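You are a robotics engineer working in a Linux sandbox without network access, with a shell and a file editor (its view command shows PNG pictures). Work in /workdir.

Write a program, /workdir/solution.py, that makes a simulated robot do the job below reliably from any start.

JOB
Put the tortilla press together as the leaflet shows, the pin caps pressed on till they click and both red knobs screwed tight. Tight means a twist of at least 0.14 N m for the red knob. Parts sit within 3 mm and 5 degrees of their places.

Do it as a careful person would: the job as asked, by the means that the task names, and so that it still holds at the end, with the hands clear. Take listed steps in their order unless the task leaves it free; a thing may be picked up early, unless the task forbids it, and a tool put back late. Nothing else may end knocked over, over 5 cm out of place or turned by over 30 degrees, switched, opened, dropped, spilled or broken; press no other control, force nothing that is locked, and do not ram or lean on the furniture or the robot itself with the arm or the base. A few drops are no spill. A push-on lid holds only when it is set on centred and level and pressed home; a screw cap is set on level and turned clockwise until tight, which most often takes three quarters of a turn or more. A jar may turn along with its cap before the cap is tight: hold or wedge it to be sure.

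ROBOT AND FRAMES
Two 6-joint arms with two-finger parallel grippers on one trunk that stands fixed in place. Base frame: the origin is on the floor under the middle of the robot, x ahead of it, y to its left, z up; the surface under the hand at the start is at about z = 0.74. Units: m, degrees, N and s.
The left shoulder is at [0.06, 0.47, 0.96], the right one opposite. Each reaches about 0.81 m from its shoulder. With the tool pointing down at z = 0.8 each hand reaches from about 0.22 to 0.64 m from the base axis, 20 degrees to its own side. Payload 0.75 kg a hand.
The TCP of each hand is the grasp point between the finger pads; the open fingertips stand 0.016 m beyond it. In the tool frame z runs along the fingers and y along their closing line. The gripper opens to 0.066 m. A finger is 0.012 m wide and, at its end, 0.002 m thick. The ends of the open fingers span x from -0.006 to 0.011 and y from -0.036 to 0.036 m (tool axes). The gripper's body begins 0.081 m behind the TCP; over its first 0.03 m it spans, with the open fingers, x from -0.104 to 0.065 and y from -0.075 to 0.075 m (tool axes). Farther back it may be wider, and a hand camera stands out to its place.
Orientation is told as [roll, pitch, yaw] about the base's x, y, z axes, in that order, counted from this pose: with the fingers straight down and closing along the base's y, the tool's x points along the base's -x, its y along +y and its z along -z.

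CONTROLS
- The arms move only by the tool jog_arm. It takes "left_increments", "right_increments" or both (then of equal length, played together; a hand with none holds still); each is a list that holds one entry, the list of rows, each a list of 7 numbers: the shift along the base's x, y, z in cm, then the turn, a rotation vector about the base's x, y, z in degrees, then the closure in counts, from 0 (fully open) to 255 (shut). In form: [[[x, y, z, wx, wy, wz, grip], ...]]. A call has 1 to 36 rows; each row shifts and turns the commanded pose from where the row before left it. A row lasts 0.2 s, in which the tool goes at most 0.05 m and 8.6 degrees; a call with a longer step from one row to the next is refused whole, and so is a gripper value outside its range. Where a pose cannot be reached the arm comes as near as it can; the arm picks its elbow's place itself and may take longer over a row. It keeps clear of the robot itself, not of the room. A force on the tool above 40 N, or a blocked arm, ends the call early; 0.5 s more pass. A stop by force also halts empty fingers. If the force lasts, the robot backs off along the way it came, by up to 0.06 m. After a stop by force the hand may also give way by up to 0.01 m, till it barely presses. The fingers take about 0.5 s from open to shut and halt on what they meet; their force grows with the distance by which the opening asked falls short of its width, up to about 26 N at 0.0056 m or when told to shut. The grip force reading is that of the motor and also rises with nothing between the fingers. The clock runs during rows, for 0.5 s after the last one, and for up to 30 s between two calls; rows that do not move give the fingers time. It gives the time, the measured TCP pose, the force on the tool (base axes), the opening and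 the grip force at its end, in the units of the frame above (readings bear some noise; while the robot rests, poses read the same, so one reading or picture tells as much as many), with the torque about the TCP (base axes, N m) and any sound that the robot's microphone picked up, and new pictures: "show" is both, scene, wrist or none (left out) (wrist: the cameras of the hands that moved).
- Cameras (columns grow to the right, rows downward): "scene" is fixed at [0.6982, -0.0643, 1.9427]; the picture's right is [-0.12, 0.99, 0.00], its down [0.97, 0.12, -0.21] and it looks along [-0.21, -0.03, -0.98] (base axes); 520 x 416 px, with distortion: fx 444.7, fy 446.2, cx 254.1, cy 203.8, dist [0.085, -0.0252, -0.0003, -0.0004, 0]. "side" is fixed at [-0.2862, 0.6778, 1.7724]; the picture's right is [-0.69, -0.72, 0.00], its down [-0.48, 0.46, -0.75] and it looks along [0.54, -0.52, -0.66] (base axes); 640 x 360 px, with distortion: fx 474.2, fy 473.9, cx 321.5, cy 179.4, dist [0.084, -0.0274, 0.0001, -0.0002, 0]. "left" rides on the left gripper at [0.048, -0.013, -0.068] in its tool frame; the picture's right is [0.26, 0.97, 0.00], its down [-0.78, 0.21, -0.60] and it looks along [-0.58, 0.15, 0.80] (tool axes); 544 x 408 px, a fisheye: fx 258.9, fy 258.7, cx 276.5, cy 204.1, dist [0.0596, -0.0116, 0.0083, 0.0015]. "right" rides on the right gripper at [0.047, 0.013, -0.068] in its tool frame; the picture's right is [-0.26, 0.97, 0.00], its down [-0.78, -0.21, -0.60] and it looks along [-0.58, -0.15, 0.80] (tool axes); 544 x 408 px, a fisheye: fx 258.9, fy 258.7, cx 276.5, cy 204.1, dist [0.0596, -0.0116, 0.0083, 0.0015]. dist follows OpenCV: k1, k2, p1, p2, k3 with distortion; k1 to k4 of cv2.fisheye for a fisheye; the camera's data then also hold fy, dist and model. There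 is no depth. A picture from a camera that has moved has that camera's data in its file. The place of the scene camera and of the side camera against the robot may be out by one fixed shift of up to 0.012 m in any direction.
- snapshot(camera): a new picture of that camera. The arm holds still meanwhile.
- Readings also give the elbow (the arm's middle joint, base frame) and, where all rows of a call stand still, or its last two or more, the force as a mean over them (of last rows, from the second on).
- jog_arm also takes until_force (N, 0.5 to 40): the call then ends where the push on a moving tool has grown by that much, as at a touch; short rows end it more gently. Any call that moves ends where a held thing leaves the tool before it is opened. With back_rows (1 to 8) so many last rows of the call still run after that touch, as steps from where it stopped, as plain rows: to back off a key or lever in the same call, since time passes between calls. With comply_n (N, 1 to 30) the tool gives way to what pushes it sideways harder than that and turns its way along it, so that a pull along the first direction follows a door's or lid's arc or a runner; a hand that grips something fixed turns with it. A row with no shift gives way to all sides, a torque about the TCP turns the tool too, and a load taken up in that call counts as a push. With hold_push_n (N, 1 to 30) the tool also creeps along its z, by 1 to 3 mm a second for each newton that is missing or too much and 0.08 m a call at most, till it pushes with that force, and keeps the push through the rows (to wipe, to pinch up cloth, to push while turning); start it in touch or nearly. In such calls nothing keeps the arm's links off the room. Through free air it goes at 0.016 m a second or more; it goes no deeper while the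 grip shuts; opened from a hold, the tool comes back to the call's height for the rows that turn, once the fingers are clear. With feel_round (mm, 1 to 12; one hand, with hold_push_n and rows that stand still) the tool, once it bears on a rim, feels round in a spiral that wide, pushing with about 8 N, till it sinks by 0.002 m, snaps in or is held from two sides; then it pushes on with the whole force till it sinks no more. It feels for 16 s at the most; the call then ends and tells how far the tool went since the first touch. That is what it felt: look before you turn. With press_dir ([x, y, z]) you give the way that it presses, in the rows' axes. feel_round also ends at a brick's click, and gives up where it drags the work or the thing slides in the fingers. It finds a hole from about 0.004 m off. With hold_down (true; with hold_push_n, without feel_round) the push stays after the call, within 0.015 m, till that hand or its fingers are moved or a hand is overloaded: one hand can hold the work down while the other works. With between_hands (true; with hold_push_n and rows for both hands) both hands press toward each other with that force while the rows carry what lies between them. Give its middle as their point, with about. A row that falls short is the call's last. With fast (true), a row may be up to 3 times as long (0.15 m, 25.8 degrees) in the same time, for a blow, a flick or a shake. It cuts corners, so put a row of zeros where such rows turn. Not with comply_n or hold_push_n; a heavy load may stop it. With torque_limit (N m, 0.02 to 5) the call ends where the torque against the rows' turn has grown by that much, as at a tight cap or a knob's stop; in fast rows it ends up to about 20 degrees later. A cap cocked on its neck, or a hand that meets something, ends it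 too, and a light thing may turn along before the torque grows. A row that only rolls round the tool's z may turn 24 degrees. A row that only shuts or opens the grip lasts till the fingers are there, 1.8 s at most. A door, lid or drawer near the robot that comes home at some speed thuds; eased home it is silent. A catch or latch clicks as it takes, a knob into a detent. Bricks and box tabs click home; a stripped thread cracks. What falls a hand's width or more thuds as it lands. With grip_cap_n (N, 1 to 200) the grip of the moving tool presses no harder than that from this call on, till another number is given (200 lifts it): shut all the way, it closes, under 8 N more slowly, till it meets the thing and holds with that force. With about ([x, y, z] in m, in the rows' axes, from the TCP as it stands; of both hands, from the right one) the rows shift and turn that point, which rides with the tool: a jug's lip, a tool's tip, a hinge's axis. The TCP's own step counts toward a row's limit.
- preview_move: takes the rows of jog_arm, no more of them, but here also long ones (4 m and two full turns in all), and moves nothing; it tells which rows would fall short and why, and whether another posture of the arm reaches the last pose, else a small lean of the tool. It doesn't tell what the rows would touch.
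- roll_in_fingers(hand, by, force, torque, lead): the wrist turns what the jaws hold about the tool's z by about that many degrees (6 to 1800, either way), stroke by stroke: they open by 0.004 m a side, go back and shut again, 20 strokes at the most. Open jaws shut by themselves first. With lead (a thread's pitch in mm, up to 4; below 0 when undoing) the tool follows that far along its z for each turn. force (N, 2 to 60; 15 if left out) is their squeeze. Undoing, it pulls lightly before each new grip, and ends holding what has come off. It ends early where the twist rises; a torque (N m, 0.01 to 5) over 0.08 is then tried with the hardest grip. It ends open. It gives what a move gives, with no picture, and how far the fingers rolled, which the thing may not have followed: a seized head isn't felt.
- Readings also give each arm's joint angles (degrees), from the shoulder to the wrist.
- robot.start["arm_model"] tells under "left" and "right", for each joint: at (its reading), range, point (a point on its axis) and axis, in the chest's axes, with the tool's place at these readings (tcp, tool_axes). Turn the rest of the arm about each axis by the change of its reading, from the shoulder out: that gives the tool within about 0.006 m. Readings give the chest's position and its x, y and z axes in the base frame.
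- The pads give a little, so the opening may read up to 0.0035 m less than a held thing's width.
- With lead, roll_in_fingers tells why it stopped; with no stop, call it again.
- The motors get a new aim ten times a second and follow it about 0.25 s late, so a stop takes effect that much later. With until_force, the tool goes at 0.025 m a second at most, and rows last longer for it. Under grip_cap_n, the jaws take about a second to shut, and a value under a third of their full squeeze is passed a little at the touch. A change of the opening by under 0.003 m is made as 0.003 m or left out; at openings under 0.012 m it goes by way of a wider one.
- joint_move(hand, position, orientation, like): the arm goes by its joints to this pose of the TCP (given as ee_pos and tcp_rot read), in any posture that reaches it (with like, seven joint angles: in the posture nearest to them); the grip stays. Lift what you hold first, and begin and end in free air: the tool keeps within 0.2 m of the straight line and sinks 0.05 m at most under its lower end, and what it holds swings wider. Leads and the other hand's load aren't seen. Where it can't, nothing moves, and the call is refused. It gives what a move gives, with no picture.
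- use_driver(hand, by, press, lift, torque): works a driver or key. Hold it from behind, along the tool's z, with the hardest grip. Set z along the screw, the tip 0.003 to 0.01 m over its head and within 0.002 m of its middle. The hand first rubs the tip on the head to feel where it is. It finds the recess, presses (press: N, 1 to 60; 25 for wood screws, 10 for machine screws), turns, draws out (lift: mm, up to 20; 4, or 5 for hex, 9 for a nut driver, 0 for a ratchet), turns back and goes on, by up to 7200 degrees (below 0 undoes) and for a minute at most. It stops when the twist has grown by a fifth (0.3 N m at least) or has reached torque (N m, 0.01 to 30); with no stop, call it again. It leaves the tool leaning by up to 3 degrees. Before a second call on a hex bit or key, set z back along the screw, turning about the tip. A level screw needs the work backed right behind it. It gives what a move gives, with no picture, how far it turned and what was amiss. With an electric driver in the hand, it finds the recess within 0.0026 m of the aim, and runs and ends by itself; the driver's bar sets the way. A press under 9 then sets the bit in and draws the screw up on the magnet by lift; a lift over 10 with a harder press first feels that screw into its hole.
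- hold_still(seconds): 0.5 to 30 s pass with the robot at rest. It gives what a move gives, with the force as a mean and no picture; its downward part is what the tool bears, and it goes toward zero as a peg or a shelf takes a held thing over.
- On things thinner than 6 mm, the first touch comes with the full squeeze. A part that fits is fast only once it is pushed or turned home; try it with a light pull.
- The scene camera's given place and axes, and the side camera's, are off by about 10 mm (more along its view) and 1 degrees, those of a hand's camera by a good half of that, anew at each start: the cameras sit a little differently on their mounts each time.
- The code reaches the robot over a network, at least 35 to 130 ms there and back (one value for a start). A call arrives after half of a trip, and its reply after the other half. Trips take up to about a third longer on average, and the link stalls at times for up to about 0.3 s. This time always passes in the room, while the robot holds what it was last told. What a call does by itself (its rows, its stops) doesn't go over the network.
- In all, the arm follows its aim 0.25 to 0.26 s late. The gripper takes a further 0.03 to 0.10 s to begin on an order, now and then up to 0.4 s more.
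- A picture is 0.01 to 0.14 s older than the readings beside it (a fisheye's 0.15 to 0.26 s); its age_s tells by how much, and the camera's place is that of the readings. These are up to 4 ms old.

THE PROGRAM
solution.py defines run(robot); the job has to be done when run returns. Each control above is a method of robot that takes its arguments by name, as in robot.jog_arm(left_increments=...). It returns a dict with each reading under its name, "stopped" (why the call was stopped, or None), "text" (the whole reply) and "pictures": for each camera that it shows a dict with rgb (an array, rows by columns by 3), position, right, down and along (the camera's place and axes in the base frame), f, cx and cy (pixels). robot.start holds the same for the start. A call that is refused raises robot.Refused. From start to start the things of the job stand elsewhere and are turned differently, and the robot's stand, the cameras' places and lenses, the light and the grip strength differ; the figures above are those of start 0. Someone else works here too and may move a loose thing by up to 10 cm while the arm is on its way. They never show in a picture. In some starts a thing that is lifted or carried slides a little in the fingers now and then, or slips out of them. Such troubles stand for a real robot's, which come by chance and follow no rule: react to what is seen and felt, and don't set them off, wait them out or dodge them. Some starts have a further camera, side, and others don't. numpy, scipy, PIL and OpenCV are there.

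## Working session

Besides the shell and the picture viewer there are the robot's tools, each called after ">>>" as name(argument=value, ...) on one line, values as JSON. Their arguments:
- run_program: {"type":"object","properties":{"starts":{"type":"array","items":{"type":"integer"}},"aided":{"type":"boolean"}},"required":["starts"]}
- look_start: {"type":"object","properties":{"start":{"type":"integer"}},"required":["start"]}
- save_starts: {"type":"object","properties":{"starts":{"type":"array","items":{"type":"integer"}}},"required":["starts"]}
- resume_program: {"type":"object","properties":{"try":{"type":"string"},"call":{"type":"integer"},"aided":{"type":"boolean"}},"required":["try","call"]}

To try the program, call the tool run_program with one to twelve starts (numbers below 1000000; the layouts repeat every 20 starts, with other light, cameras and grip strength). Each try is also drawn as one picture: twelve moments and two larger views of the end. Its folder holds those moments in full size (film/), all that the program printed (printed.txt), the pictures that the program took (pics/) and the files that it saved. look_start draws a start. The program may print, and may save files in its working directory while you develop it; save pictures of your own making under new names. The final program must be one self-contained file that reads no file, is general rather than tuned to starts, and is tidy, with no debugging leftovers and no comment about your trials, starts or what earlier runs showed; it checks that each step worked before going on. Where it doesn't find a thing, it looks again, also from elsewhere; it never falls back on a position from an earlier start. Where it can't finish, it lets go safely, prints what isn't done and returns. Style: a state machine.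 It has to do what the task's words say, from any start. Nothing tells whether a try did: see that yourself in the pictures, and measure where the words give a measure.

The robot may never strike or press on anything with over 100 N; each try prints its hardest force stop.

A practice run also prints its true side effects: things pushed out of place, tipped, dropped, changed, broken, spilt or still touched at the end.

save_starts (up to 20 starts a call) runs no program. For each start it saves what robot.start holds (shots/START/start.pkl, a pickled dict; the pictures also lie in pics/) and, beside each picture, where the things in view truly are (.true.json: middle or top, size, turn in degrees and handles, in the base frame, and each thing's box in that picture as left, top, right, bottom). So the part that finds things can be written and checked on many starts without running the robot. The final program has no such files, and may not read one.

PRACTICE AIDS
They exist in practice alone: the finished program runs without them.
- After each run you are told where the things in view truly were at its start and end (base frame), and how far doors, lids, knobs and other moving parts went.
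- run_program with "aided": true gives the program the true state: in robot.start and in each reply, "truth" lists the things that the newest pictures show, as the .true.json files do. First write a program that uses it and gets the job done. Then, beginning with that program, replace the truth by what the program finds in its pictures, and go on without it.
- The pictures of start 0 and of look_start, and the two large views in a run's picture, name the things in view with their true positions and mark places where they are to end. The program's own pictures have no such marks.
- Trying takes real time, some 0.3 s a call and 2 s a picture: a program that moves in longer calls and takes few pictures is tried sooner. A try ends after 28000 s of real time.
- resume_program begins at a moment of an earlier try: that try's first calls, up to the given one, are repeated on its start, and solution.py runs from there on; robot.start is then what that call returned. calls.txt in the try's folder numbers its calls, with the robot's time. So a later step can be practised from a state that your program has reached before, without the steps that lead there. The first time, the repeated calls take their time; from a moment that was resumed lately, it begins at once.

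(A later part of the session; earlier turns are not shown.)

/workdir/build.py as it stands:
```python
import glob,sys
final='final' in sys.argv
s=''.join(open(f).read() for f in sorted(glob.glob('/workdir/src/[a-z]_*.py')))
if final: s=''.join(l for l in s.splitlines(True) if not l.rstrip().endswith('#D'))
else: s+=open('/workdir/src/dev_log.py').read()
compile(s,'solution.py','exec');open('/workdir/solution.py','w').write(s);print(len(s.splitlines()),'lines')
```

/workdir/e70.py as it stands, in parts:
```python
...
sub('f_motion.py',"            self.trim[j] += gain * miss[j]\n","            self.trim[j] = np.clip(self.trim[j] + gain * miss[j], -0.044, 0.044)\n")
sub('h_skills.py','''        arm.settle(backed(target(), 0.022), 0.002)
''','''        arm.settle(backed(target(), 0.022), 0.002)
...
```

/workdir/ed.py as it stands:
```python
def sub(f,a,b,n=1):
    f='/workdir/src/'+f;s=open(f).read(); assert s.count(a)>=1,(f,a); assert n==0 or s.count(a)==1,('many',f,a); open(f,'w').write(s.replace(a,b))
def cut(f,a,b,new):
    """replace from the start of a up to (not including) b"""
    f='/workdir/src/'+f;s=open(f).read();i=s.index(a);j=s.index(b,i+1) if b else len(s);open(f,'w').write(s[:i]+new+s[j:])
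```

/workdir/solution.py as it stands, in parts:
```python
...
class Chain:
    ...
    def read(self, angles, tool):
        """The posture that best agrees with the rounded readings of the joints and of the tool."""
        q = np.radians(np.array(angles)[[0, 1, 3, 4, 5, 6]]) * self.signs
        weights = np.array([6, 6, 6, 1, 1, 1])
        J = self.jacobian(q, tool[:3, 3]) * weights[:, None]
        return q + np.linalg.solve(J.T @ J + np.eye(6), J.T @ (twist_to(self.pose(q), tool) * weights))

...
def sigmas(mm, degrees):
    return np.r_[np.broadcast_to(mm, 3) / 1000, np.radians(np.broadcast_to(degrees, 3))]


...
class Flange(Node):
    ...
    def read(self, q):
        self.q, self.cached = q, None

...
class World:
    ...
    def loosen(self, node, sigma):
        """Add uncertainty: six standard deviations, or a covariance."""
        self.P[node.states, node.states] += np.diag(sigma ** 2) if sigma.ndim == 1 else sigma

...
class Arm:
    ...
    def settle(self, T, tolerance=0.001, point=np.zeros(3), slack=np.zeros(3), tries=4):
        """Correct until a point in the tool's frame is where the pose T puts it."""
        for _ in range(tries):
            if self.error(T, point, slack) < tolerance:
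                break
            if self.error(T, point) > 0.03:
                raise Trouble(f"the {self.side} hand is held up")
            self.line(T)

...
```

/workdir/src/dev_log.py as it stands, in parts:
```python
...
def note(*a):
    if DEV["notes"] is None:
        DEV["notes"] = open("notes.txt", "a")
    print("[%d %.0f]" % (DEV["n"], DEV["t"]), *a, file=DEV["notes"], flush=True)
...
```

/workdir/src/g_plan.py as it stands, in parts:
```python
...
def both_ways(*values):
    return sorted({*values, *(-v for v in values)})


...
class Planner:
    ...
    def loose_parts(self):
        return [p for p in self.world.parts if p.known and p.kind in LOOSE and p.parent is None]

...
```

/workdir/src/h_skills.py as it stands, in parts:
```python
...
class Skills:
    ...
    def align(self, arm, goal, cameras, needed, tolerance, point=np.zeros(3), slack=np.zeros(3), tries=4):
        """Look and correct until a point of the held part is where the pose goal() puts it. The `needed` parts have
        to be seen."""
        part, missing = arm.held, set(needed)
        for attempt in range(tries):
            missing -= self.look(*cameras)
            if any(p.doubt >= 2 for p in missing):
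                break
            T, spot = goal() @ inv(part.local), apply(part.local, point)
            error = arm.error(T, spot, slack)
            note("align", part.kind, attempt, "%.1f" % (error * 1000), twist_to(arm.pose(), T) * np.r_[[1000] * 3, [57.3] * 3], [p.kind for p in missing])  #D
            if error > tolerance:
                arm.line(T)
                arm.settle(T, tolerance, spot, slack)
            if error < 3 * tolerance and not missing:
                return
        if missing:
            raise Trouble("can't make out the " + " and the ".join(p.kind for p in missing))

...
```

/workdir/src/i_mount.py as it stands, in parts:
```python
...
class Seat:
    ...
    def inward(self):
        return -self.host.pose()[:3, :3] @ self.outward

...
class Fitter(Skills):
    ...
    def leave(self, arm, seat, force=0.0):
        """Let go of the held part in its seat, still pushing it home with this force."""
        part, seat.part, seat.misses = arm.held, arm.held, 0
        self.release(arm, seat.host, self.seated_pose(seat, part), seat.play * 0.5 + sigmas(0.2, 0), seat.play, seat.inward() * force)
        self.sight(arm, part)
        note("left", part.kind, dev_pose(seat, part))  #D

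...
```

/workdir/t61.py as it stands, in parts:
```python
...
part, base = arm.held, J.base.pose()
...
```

```bash
cd /workdir && grep -v "#D$" src/g_plan.py; cat dry.py | head -20
```

```text
# ---------------------------------------------------------------- planning

NEVER = 1000.0
PLATE_MIDDLE = np.array([0.008, 0, 0.015])
LOOSE = ("plate", "lever", "tall", "short", "pin", "knob", "cap")


class Grasp:
    """A way to hold a part: the tool's pose in the part's frame. Only some are fit for mounting the part."""

    def __init__(self, point, closing, lean, width, cost, mounts=True, tilt=0):
        z = turn(closing, lean) @ -Z
        R = turn(X, tilt) @ np.c_[np.cross(closing, z), closing, z]
        self.point, self.width, self.cost, self.mounts = np.array(point) / 1000, width / 1000, cost, mounts
        self.tool = frame(self.point - R @ CONTACT, R)


def both_ways(*values):
    return sorted({*values, *(-v for v in values)})


def upright_grasps(*heights):
    """The last ones are for an upright that has fallen over, and keep the fingertips off the table."""
    holds = ((X, 30, 0), (Y, 20, 3))
    return [Grasp((0, 0, height), closing, lean, width, cost + 1.5 * k + (lean / 30) ** 2, abs(lean) < 50)
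            for closing, width, cost in holds for k, height in enumerate(heights) for lean in both_ways(0, 15, 25, 35, 45, 55, 65)
            ] + [Grasp(Z * heights[0] + 4 * np.sign(lean) * np.cross(closing, Z), closing, lean, width, 6, False)
                 for closing, width, _ in holds for lean in both_ways(45, 55, 65)]


def bar_grasps(point, mounts=True):
    return [Grasp(point, Y * s, lean, 30, (lean / 22) ** 2 + 3 * (not mounts), mounts)
            for s in (1, -1) for lean in both_ways(0, 10, 20, 30, 40)]


def drag_grasps(places, height, tilts=(0, 10, 20)):
    """Along a bar that stays on the table; the hand may also tilt across it, to reach farther."""
    return [Grasp((x, 0, height + 4 * (abs(tilt) > 20)), Y * s, lean, 31 + abs(tilt) / 7, (lean / 25) ** 2 + abs(tilt) / 4, False, tilt)
            for x in places for s in (1, -1) for lean in both_ways(0, 20, 40) for tilt in both_ways(*tilts)]


def axial_grasps(point, toward):
    """For parts that are pushed home along their x axis: the hand leans that way. The cap's hand goes camera first,
    so that the motors of the two grippers don't meet."""
    return [Grasp(point, Y * s, -toward * lean * s, 22, ((lean - 34) / 11) ** 2 if lean > 22 else 1, lean > 22 and max(toward, s) > 0)
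            for s in (1, -1) for lean in (-45, -20, 0, 15, 26, 32, 39, 48)]


def knob_grasps():
    """The last ones are for a knob that lies on its side or stands on its head."""
    return ([Grasp((-2, 0, 22), Y, 0, 34, 0)]
            + [Grasp((lean / 40, 0, 22 + abs(lean) / 14), Y, lean, 34, (lean / 22) ** 2, False) for lean in both_ways(18, 35, 43, 48, 51)]
            + [Grasp((0, 0, 20), Y, lean, 34, 3, False) for lean in both_ways(80, 132, 138, 144)])


GRASPS = {
    "tall": upright_grasps(62, 88), "short": upright_grasps(57),
    "plate": bar_grasps((7, 0, 30)), "lever": bar_grasps((1, 0, 14)) + bar_grasps((1, 0, 22), False),
    "pin": axial_grasps((-2, 0, 0), 1),
    "cap": axial_grasps((3, 0, 0), -1) + [Grasp((-3, 0, 0), Y * s, -lean * s, 22, 3, False) for s in (1, -1) for lean in (45, 55)],
    "knob": knob_grasps(),
}
DRAG_GRASPS = {
    "base": [Grasp((x, 0, 26), Y * s, lean, 40, (lean / 15) ** 2) for x in (118, -118) for s in (1, -1) for lean in both_ways(0, 15, 25)],
    "plate": drag_grasps((-45, 9, 65), 34),
    "lever": drag_grasps((-110, -60, 0, 60, 100), 17, (0, 10, 20, 29)),
}
DRAG_FORCES = {"base": 6.0, "plate": 3.5, "lever": 0.5}
ALIKE = {kind: np.array([frame(R=turn(axis, 360 * k / count)) for k in range(count)]) for kind, axis, count in (
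    ("tall", Z, 2), ("short", Z, 2), ("plate", Z, 1), ("lever", Z, 1), ("pin", X, 24), ("cap", X, 8), ("knob", Z, 30))}


def backed(T, distance):
    """Tool poses drawn back, half along the fingers and half upward."""
    T = np.array(T)
    T[..., :3, 3] += unit(Z - T[..., :3, 2]) * distance
    return T


def lifted(T, height):
    T = np.array(T)
    T[..., 2, 3] += height
    return T


def strain(chain, q):
    """How awkward postures are."""
    margin = chain.margin(q)
    return np.where(margin < -4, NEVER, (np.maximum(20 - margin, 0) / 10) ** 2 + 4 * np.maximum(-margin, 0))


def crowding(gap, least=0.001):
    return np.where(gap < least, NEVER, np.maximum(0.012 - gap, 0) * 200)


class Station:
    """Where a part is taken or put: `ways` holds, for each variant, the part's poses from its rest to free air.
    `costs` tells for each side, grasp and variant how well it suits. The heavy plate may load a shoulder with
    `most_moment` at the most. The fingers close about level, unless the part is to be `tipped` over."""

    def __init__(self, world, kind, ways, extra=0.0, cost=0.0, sides=SIDES, most_moment=np.inf, tipped=False):
        self.world, self.kind, self.ways, self.cost, self.tipped, self.checked = world, kind, ways, cost, tipped, False
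        tools = ways[None] @ np.array([g.tool for g in GRASPS[kind]])[:, None, None]
        tools = np.concatenate([backed(tools[:, :, :1], 0.05), tools], 2)
        slant = np.abs(tools[:, :, 1, 2, 1]) * (not tipped)
        level = slant < 0.3
        self.costs, self.q = np.full((2,) + level.shape, NEVER), np.zeros((2,) + tools.shape[:3] + (6,))
        for k, side in enumerate(SIDES):
            if side in sides:
                chain = world.chains[side]
                self.q[k, level] = chain.solve(tools[level])
                smooth = np.abs(np.diff(self.q[k], axis=2)).max((2, 3)) < 1.0
                cost = strain(chain, self.q[k]).max(2) + extra + 10 * slant
                if kind == "plate":
                    moment = chain.moment(self.q[k, :, :, 1], np.array([[apply(inv(g.tool), PLATE_MIDDLE)] for g in GRASPS[kind]]))
                    cost += np.where(moment > most_moment, NEVER, 5 * np.maximum(moment - 15, 0))
                self.costs[k] = np.where(level & smooth, cost, NEVER)

    @classmethod
    def resting(cls, world, kind, T, skews=(0,), **options):
        """A free-standing part. With skews, it may also be taken askew, and may turn as the fingers shut."""
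        middle = apply(T, SHAPES[kind].bound[:3])
        poses = np.vstack([turned(T, Z, skew, middle) @ ALIKE[kind] for skew in skews])
        extra = np.repeat(np.abs(skews) * 0.3, len(ALIKE[kind]))
        return cls(world, kind, np.stack([poses, lifted(poses, 0.03)], 1), extra, **options)

    def check(self, ignore):
        """Add what the surroundings cost."""
        for k, side in enumerate(SIDES):
            obstacles = Obstacles(self.world, side, ignore, other_arm=False)
            for g, grasp in enumerate(GRASPS[self.kind]):
                live = self.costs[k, g] < NEVER
                if live.any():
                    q = self.q[k, g, live]
                    gap = obstacles.of_arm(q.reshape(-1, 6), grasp.width + 0.016).reshape(len(q), -1)
                    self.costs[k, g, live] += crowding(gap.min(1))
        self.checked = True
        return self

    def mounting(self):
        """What it costs each side and grasp to mount the part here."""
        return self.costs.min(2) + [g.cost if g.mounts or self.tipped else NEVER for g in GRASPS[self.kind]]


class Carry:
    """One trip of a part in a hand: how it is taken, and to which poses it is brought."""

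    def __init__(self, part, side, grasp, taken, way, mounts, cost):
        self.part, self.side, self.grasp, self.taken = part, side, grasp, taken
        self.way, self.mounts, self.cost = way, mounts, cost


class Drag:
    """A part's slide over the table through some poses, with the loose parts that are in the way."""

    def __init__(self, part, side, grasp, poses, blockers, cost):
        self.part, self.side, self.grasp, self.poses, self.blockers, self.cost = part, side, grasp, poses, blockers, cost


class Planner:
    """Plans how parts get to their seats, by way of free places on the table where one grasp won't do.
    `reserved` is room to be kept free; `whim` is how freely it strays from the best grasp."""

    def __init__(self, world):
        self.world, self.rng = world, world.rng
        self.reserved, self.whim, self.most_moment = [], 0.2, 16.0

    def free_places(self, part, nearby=False, count=140):
        """Places on the table for a part. A fallen knob may have to be laid on its side before it can be stood up."""
        world, rests = self.world, RESTS[part.kind][:1 + bool(part.kind == "knob" and part.pose()[2, 2] < 0.9)]
        xy = self.rng.uniform((0.22, -0.56), (0.66, 0.56), (900, 2))
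        xy[::3] = self.rng.uniform((0.22, -0.2), (0.5, 0.2), (300, 2))
        yaws = self.rng.uniform(0, 360, len(xy))
        if nearby:
            xy = part.pose()[:2, 3] + self.rng.normal(size=xy.shape) * 0.11
            yaws = heading(part.pose()[:3, 0]) + self.rng.normal(size=len(xy)) * 40
        poses = np.array([flat(x, y, yaw) @ rest for (x, y), yaw, rest in zip(xy, yaws, itertools.cycle(rests))])
        points = carried(poses, part.shape.points[::1 if part.kind == "plate" else 3])
        gap = Obstacles(world, "left", [part], other_arm=False).of_points(points, table=False)
        room = Obstacles(world, "left", world.parts, False, self.reserved).of_points(points, table=False)
        good = np.flatnonzero((gap > 0.022) & (room > 0.008) & (points[..., 1].max(1) < 0.58))[:count * len(rests)]
        fees = (0.05 - gap) * 200 + (0.05 - room) * 80 + self.rng.uniform(0, 0.5, len(gap))
        fees += 30 if part.kind in ("pin", "plate") else 6 + 20 * (poses[:, 2, 2] < rests[0][2, 2] - 0.1)
        return [Station.resting(world, part.kind, poses[i], cost=fees[i], most_moment=self.most_moment) for i in good]

    def tipping(self, lever):
        """Where a lever that lies on a wrong side can be set on a long edge, rolled toward the right side."""
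        places, shape = sorted(self.free_places(lever), key=lambda p: p.cost)[:60], lever.shape
        rolls = [lying(23, X, degrees) @ frame(-Z * shape.height) for degrees in both_ways(35 if shape.roll % 90 else 57)
                 if degrees * (shape.roll - 180) >= 0]
        ways = np.array([place.ways[0] @ roll for place in places for roll in rolls])
        return Station(self.world, "lever", ways, np.repeat([p.cost for p in places], len(rolls)), tipped=True).check([lever])

    def carry(self, part, seat, ignore=(), aside=False):
        """The next trip toward the seat, or None. With `aside` the part is only to be put out of the way."""
        kind, ignore = part.kind, [part, *ignore]
        grasps, square = GRASPS[kind], len(ALIKE[kind])
        skews = (0, *both_ways(12, 22, 34, 45)) if kind in ("tall", "short") and part.pose()[2, 2] > 0.9 else (0,)
        origin = Station.resting(self.world, kind, part.pose(), skews, most_moment=self.most_moment).check(ignore)
        holding, mounting = np.array([g.cost for g in grasps]), seat.mounting() + self.rng.uniform(0, self.whim, len(grasps))
        direct = origin.costs[:, :, :square].min(2) + mounting + NEVER * aside
        places = self.free_places(part) if direct.min() > 9 and origin.costs.min() < NEVER else []
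        chain, cost = [], direct.min()
        choice = np.unravel_index(np.argmin(direct), direct.shape)
        while places:
            trip = self.by_way_of(places, origin.costs.min(2), holding, mounting, aside)
            unchecked = [p for p in trip[1] if not p.checked]
            if trip[0] >= cost:
                break
            if not unchecked:
                cost, chain, choice = trip
                break
            for place in unchecked:
                place.check(ignore)
        if cost >= NEVER:
            return None
        goal, variant = chain[0] if chain else seat, np.argmin(origin.costs[choice][:None if chain else square])
        return Carry(part, SIDES[choice[0]], grasps[choice[1]], inv(part.pose()) @ origin.ways[variant, 0],
                     goal.ways[np.argmin(goal.costs[choice])], not chain, cost)

    def hold(self, part, sides):
        """The best way to take hold of a part that is in its seat: (side, grasp, turn of the part)."""
        grasps, station = GRASPS[part.kind], Station.resting(self.world, part.kind, part.pose(), sides=sides).check([part])
        costs = station.mounting() + self.rng.uniform(0, self.whim, len(grasps))
        choice = np.unravel_index(np.argmin(costs), costs.shape)
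        if costs[choice] >= NEVER:
            raise Trouble(f"no hand can get at the {part.kind}")
        return SIDES[choice[0]], grasps[choice[1]], inv(part.pose()) @ station.ways[np.argmin(station.costs[choice]), 0]

    def way_down(self, arm):
        """The poses by which a hand can put what it holds on a free place."""
        choice = SIDES.index(arm.side), GRASPS[arm.held.kind].index(arm.grasp)
        places = sorted(self.free_places(arm.held), key=lambda p: p.cost + p.costs[choice].min())
        for place in places[:25]:
            place.check([arm.held])
        place = min(places[:25], key=lambda p: p.cost + p.costs[choice].min(), default=None)
        if place is None or place.costs[choice].min() >= NEVER:
            raise Trouble(f"there is no place to put the {arm.held.kind} down")
        return place.ways[np.argmin(place.costs[choice])]

    def haul(self, part, seat):
        """A drag to a free place from which the part can be taken to the seat, or None."""
        places = self.free_places(part, nearby=True) + self.free_places(part)
        goals = [(p.ways[0, 0], p.cost + (p.costs.min(2) + seat.mounting()).min() + 20 * norm((p.ways[0, 0] - part.pose())[:3, 3]))
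                 for p in places]
        goals = [goal for goal in sorted(goals, key=lambda goal: goal[1])[:25] if goal[1] < NEVER]
        return self.drag(part, goals, 1200) if goals else None

    @staticmethod
    def by_way_of(places, taking, holding, mounting, aside):
        """The cheapest way over one or two of the places: (cost, places, first side and grasp)."""
        at = np.array([p.costs.min(2).ravel() for p in places])
        fees, hold = np.array([p.cost for p in places]), np.tile(holding, 2) * 0.5
        last = fees + np.minimum((at + mounting.ravel()).min(1), 60 if aside else NEVER)
        onward = at + hold + last[:, None]
        second = fees + (at + onward.min(0)).min(1)
        first = at + hold + np.minimum(last, second)[:, None] + taking.ravel()
        p, g = np.unravel_index(np.argmin(first), first.shape)
        chain = [places[p]]
        if second[p] < last[p]:
            chain.append(places[np.argmin(onward[:, np.argmin(at[p] + onward.min(0))])])
        return first[p, g], chain, np.unravel_index(g, taking.shape)

    def loose_parts(self):
        return [p for p in self.world.parts if p.known and p.kind in LOOSE and p.parent is None]

    def gap(self, part, poses, shape):
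        """How near a shape comes to a part in any of these poses."""
        return Obstacles(self.world, "left", (), False, only=part).of_points(carried(poses, shape.points), table=False).min()

    def drag(self, part, goals, tries=600):
        """The best way found to slide a part to one of the (pose, cost) goals, or None."""
        world, start, u = self.world, part.pose(), np.linspace(0, 1, 13)
        others, options = [p for p in self.loose_parts() if p is not part], []
        holds = [(side, grasp) for side, chain in world.chains.items() for grasp in DRAG_GRASPS[part.kind]
                 if chain.margin(chain.solve(np.array([start @ grasp.tool, backed(start @ grasp.tool, 0.055)]))).min() > 0]
        for _ in range(tries * bool(holds)):
            (goal, fee), (side, grasp) = goals[self.rng.integers(len(goals))], holds[self.rng.integers(len(holds))]
            a, b = apply(start, grasp.point), apply(goal, grasp.point)
            bulge = self.rng.normal(size=3) * (0.2, 0.2, 0) * norm(b - a)
            held = a + u[:, None] * (b - a) + (4 * u * (1 - u))[:, None] * bulge
            swing = wrap(heading(goal[:3, 0]) - heading(start[:3, 0])) * (u + self.rng.uniform(-0.8, 0.8) * u * (1 - u))
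            poses = np.tile(np.eye(4), (len(u), 1, 1))
            poses[:, :3, :3] = spin(2, np.radians(swing)) @ start[:3, :3]
            poses[:, :3, 3] = held - poses[:, :3, :3] @ grasp.point
            fee += grasp.cost + 12 * twisting(poses, grasp.point, part.shape.bound[3]) + abs(swing[-1]) / 45
            q = world.chains[side].solve(np.vstack([backed(poses[:1] @ grasp.tool, 0.05), poses @ grasp.tool]))
            cost = fee + strain(world.chains[side], q).max()
            if cost < NEVER and np.abs(np.diff(q, axis=0)).max() < 1:
                options.append((cost, side, grasp, poses, q))
        best = None
        for cost, side, grasp, poses, q in sorted(options, key=lambda o: o[0])[:120]:
            if best and cost > best.cost:
                break
            rim = carried(poses, part.shape.P[part.shape.rank < 220 / len(part.shape.P)])

            def gaps(obstacles):
                return np.minimum(obstacles.of_points(rim, table=False), obstacles.of_arm(q[1:], grasp.width + 0.01, table=False))

            fixed = gaps(Obstacles(world, side, [part, *others], other_arm=False))
            if fixed.min() > min(0.012, fixed[0] - 0.001):
                near = [(p, gaps(Obstacles(world, side, other_arm=False, only=p))) for p in others]
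                blockers = [p for p, gap in near if gap.min() < min(0.016, max(gap[0] - 0.001, 0.005))]
                cost += 100 * max(0.04 - fixed[3:].min(), 0) + sum(9 if p.shape.bound[3] > 0.1 else 3 for p in blockers)
                if not best or cost < best.cost:
                    best = Drag(part, side, grasp, poses, blockers, cost)
        return best

    def viewpoint(self, arm, targets, toward=None, distance=0.17, extra=()):
        """A pose from which the hand's camera sees these points, if possible from the direction `toward`:
        (cost, pose)."""
        world, count, targets = self.world, 500, np.atleast_2d(targets)
        tools = np.array([frame(R=tool_axes(*angles)) for angles in self.rng.uniform((-180, -20, -25), (180, 60, 25), (count, 3))])
        sight = tools[:, :3, :3] @ unit(np.array([-0.3, 0.08 * arm.sign, 1]))
        far = distance * self.rng.uniform(0.85, 1.2, count) * np.where(np.arange(count) % 3, 1, 1.7)
        eyes = targets.mean(0) - sight * far[:, None]
        tools[:, :3, 3] = eyes - tools[:, :3, :3] @ world.cameras[arm.side].local[:3, 3]
        q = arm.chain.solve(tools)
        cost = 0.5 * strain(arm.chain, q) + 4 * far / distance + 0.4 * np.abs(q - arm.posture()).max(1)
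        if toward is not None:
            cost += 8 * (1 + sight @ unit(toward))
        obstacles = Obstacles(world, arm.side, extra=extra)
        cost += NEVER * (obstacles.of_arm(q, arm.opening, arm.load()) < 0.022)
        order = np.argsort(cost)[:50]
        for k in order:
            rays = targets - eyes[k]
            hits = cast_all([(s, frame(-eyes[k]) @ T) for s, T in obstacles.solids], unit(rays))[0]
            cost[k] += 10 * np.mean(hits < norm(rays, axis=1) - 0.012)
        k = min(order, key=lambda k: cost[k])
        return cost[k], tools[k]


def twisting(poses, point, radius):
    """The hardest twist on the fingers while a flat thing slides along these poses, as a share of its worst."""
    shift = np.diff(poses[:, :2, 3], axis=0)
    swing = np.diff(np.unwrap(np.arctan2(poses[:, 1, 0], poses[:, 0, 0]))) * radius
    arm = (poses[:-1, :3, :3] @ point)[:, :2] / radius
    moment = swing - (arm[:, 0] * shift[:, 1] - arm[:, 1] * shift[:, 0])
    return np.max(np.abs(moment) / (np.hypot(norm(shift, axis=1), swing) + 1e-6))


"""dry.py starts... : state machine against a kinematic mock with perfect sight"""
exec(open('/workdir/dev.py').read())
def dev_checkpoint(job,state):
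    job.trace.append(state[:5] if state!='take_stock' else '')
    if VERB[0]:print('==',state,'%.0f'%job.rig.robot.t)
def dev_trouble():
    print('   TROUBLE',J.seat and J.seat.name,traceback.format_exc().strip().split("\n")[-1], [f.name for f in traceback.extract_tb(sys.exc_info()[2])])
class Mock:
    class Refused(Exception):pass
    def __init__(s,n):
        s.start=pickle.load(open('/workdir/shots/%d/start.pkl'%n,'rb'));s.t=0;s.r=dict(s.start);s.aim={};s.q={};s.w={k:0.066 for k in SIDES};s.rolled=0;s.pics=0;s.hold={k:0.02 for k in SIDES}
    def out(s,**k):
        for side,q in s.q.items():
            c=J.world.chains[side];T=c.pose(q);a=np.degrees(q*c.signs)
            s.r[side+'_joint angles']=[a[0],a[1],0,*a[2:]];s.r[side+'_ee_pos']=T[:3,3];s.r[side+'_tcp_rot']=Rotation.from_matrix(T[:3,:3]@TOOL_DOWN).as_euler('xyz',degrees=True)
            s.r[side+'_opening']=s.w[side];s.r[side+'_wrist_torque']=[0,0,0.05+min(0.4,max(0,s.rolled-2160)*0.04)]
        return dict(s.r,time=s.t,stopped=None,**k)
    def joint_move(s,hand,position,orientation):
        T=frame(position,Rotation.from_euler('xyz',orientation,degrees=True).as_matrix()@TOOL_DOWN);s.aim[hand]=T;c=J.world.chains[hand];q=c.solve(T);s.q[hand]=q+c.droop(q)[0];s.t+=3;return s.out()
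    def jog_arm(s,**k):
```

```bash
cd /workdir && for f in src/[a-z]_*.py; do grep -v "#D$" $f | awk -v f=$f 'length>132{print f": "$0}'; done
```

```text
src/b_shapes.py:     return Shape([(v, WOOD) for v in pieces], "rest", step=2, boxes=[((-37.5, -55, 0), (37.5, 55, 6)), ((-33, -51, 0), (33, 51, 22))])
src/e_search.py:         spots = np.c_[np.repeat(seeds, turns, 0), spread(turns * len(seeds)) * 2 * math.pi][rng.permutation(turns * len(seeds))[:12000]]
src/e_search.py:                 nearby = [(p, self.candidate(p.kind, spot, True, [rest])[0], k == 0) for p in missing for k, rest in enumerate(RESTS[p.kind])]
src/g_plan.py:     return [Grasp((x, 0, height + 4 * (abs(tilt) > 20)), Y * s, lean, 31 + abs(tilt) / 7, (lean / 25) ** 2 + abs(tilt) / 4, False, tilt)
src/g_plan.py:     return [Grasp(point, Y * s, -toward * lean * s, 22, ((lean - 34) / 11) ** 2 if lean > 22 else 1, lean > 22 and max(toward, s) > 0)
src/g_plan.py:             + [Grasp((lean / 40, 0, 22 + abs(lean) / 14), Y, lean, 34, (lean / 22) ** 2, False) for lean in both_ways(18, 35, 43, 48, 51)]
src/g_plan.py:     "base": [Grasp((x, 0, 26), Y * s, lean, 40, (lean / 15) ** 2) for x in (118, -118) for s in (1, -1) for lean in both_ways(0, 15, 25)],
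src/i_mount.py:         self.release(arm, seat.host, self.seated_pose(seat, part), seat.play * 0.5 + sigmas(0.2, 0), seat.play, seat.inward() * force)
src/i_mount.py:             self.world.loosen(self.base, np.outer(*[np.r_[way * (1, 1, 0), 0, 0, 0] / 3] * 2) + np.diag(sigmas((1, 1, 0), (0, 0, 1)) ** 2))
src/i_mount.py:             self.rig.push({arm: (shifted(track, axis * closed), (bias + axis) * force + rub), helper: (anchor, (bias - axis) * force)})
src/j_job.py:         goals = [(flat(WORK_X + x, WORK_Y + y, yaw), 60 * abs(y)) for x in (-0.002, 0.004) for y in (-0.015, 0, 0.015) for yaw in (0, 180)]
src/j_job.py:             near = [p for p in self.planner.loose_parts() if p is not part and self.planner.gap(p, part.pose()[None], part.shape) < 0.05]
src/j_job.py:                 blockers += [p for k, p in enumerate(near) if seat.station(self.world).check(near[:k + 1]).mounting().min() < NEVER][:1]
```

```bash
cd /workdir && export OMP_NUM_THREADS=1 && python3 build.py final >/dev/null && cp solution.py /tmp/before.py && cat > /tmp/e.py <<'EOF'
exec(open('ed.py').read())
sub('b_shapes.py','"rest", step=2, boxes=','"rest", step=2,\n                 boxes=')
sub('e_search.py','* 2 * math.pi][rng.permutation(turns * len(seeds))[:12000]]','* 2 * math.pi]\n        spots = spots[rng.permutation(len(spots))[:12000]]')
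sub('e_search.py','k == 0) for p in missing for k, rest','k == 0)\n                          for p in missing for k, rest')
sub('g_plan.py','31 + abs(tilt) / 7, (lean / 25) ** 2','31 + abs(tilt) / 7,\n                  (lean / 25) ** 2')
sub('g_plan.py','if lean > 22 else 1, lean > 22 and','if lean > 22 else 1,\n                  lean > 22 and')
sub('g_plan.py','(lean / 22) ** 2, False) for lean in both_ways(18','(lean / 22) ** 2, False)\n               for lean in both_ways(18')
sub('g_plan.py','(lean / 15) ** 2) for x in (118','(lean / 15) ** 2)\n             for x in (118')
sub('i_mount.py','sigmas(0.2, 0), seat.play, seat.inward() * force)','sigmas(0.2, 0), seat.play,\n                     seat.inward() * force)')
sub('i_mount.py','''            self.world.loosen(self.base, np.outer(*[np.r_[way * (1, 1, 0), 0, 0, 0] / 3] * 2) + np.diag(''','''            dragged = np.r_[way * (1, 1, 0), 0, 0, 0] / 3
            self.world.loosen(self.base, np.outer(dragged, dragged) + np.diag(''')
sub('i_mount.py','* force + rub), helper: (anchor','* force + rub),\n                           helper: (anchor')
sub('j_job.py','60 * abs(y)) for x in (-0.002','60 * abs(y))\n                 for x in (-0.002')
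sub('j_job.py','self.planner.loose_parts() if p is not part and self.planner.gap','self.planner.loose_parts()\n                    if p is not part and self.planner.gap')
sub('j_job.py','in enumerate(near) if seat.station','in enumerate(near)\n                             if seat.station')
sub('i_mount.py','''        arm, seat, part''','''        arm, seat, part''') if False else None
sub('i_mount.py','''        part, seat.part, seat.misses = arm.held, arm.held, 0
''','''        part, seat.part, seat.misses = arm.held, arm.held, 0
''')
EOF
python3 /tmp/e.py && python3 build.py >/dev/null && python3 dry.py 4 12 2>&1 | cut -c1-100; python3 build.py final && python3 - <<'EOF'
import ast,builtins,difflib
a,b=(ast.unparse(ast.parse(open(f).read())).splitlines() for f in ('/tmp/before.py','/workdir/solution.py'))
print('\n'.join(l[:170] for l in difflib.unified_diff(a,b,n=0,lineterm='')))
t=ast.parse(open('/workdir/solution.py').read())
stored={n.id for n in ast.walk(t) if isinstance(n,ast.Name) and isinstance(n.ctx,ast.Store)}|{n.name for n in ast.walk(t) if isinstance(n,(ast.FunctionDef,ast.ClassDef))}|{n.arg for n in ast.walk(t) if isinstance(n,ast.arg)}|{n.name for n in ast.walk(t) if isinstance(n,ast.ExceptHandler)}
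loaded={n.id for n in ast.walk(t) if isinstance(n,ast.Name) and isinstance(n.ctx,ast.Load)}
attrs={n.attr for n in ast.walk(t) if isinstance(n,ast.Attribute) and isinstance(n.ctx,ast.Load)}
print('undefined',loaded-stored-set(dir(builtins)))
print('unused',stored-loaded-attrs)
print('unused attrs',{n.attr for n in ast.walk(t) if isinstance(n,ast.Attribute) and isinstance(n.ctx,ast.Store)}-attrs)
for f in ast.walk(t):
    if isinstance(f,ast.FunctionDef):
        s={n.id for n in ast.walk(f) if isinstance(n,ast.Name) and isinstance(n.ctx,ast.Store)}|{a.arg for a in f.args.args}
        l={n.id for n in ast.walk(f) if isinstance(n,ast.Name) and isinstance(n.ctx,ast.Load)}
        u=s-l-{'_','self'}
        if u:print(f.name,u)
EOF
tail -5 solution.py
```

```text
The press is put together.
4 sim 1650 pics 324 cpu 25 surve (knob l*) (knob l*) (DRAG base r) (short r) (short r) (tall l) (tal
The press is put together.
12 sim 1581 pics 314 cpu 23 surve (DRAG base r) (short r) (short r) (tall l) (tall l*) (tall r) (pla
2886 lines
--- 
+++ 
@@ -970 +970,2 @@
-        spots = np.c_[np.repeat(seeds, turns, 0), spread(turns * len(seeds)) * 2 * math.pi][rng.permutation(turns * len(seeds))[:12000]]
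+        spots = np.c_[np.repeat(seeds, turns, 0), spread(turns * len(seeds)) * 2 * math.pi]
+        spots = spots[rng.permutation(len(spots))[:12000]]
@@ -2105 +2106,2 @@
-            self.world.loosen(self.base, np.outer(*[np.r_[way * (1, 1, 0), 0, 0, 0] / 3] * 2) + np.diag(sigmas((1, 1, 0), (0, 0, 1)) ** 2))
+            dragged = np.r_[way * (1, 1, 0), 0, 0, 0] / 3
+            self.world.loosen(self.base, np.outer(dragged, dragged) + np.diag(sigmas((1, 1, 0), (0, 0, 1)) ** 2))
undefined {'np', 'ConvexHull', 'cv2', 'itertools', 're', 'math', 'Rotation'}
unused {None, 'take', 'peer', 'regrip', 'place_base', 'inspect', 'plan', 'give_up', 'recover', 'survey', '_'}
unused attrs set()
align {'attempt'}
        return "end"


def run(robot):
    Job(robot).run()
```

```bash
cd /workdir && python3 - <<'EOF'
exec(open('ed.py').read())
sub('h_skills.py','for attempt in range(tries):','for _ in range(tries):')
sub('h_skills.py','note("align", part.kind, attempt,','note("align", part.kind, _,')
EOF
python3 build.py final && cp -r src src_old13 && cp solution.py final_037.py && python3 -c "import solution" && grep -cE "note\(|dev_|MARKS" solution.py
```

```text
2886 lines
0
```

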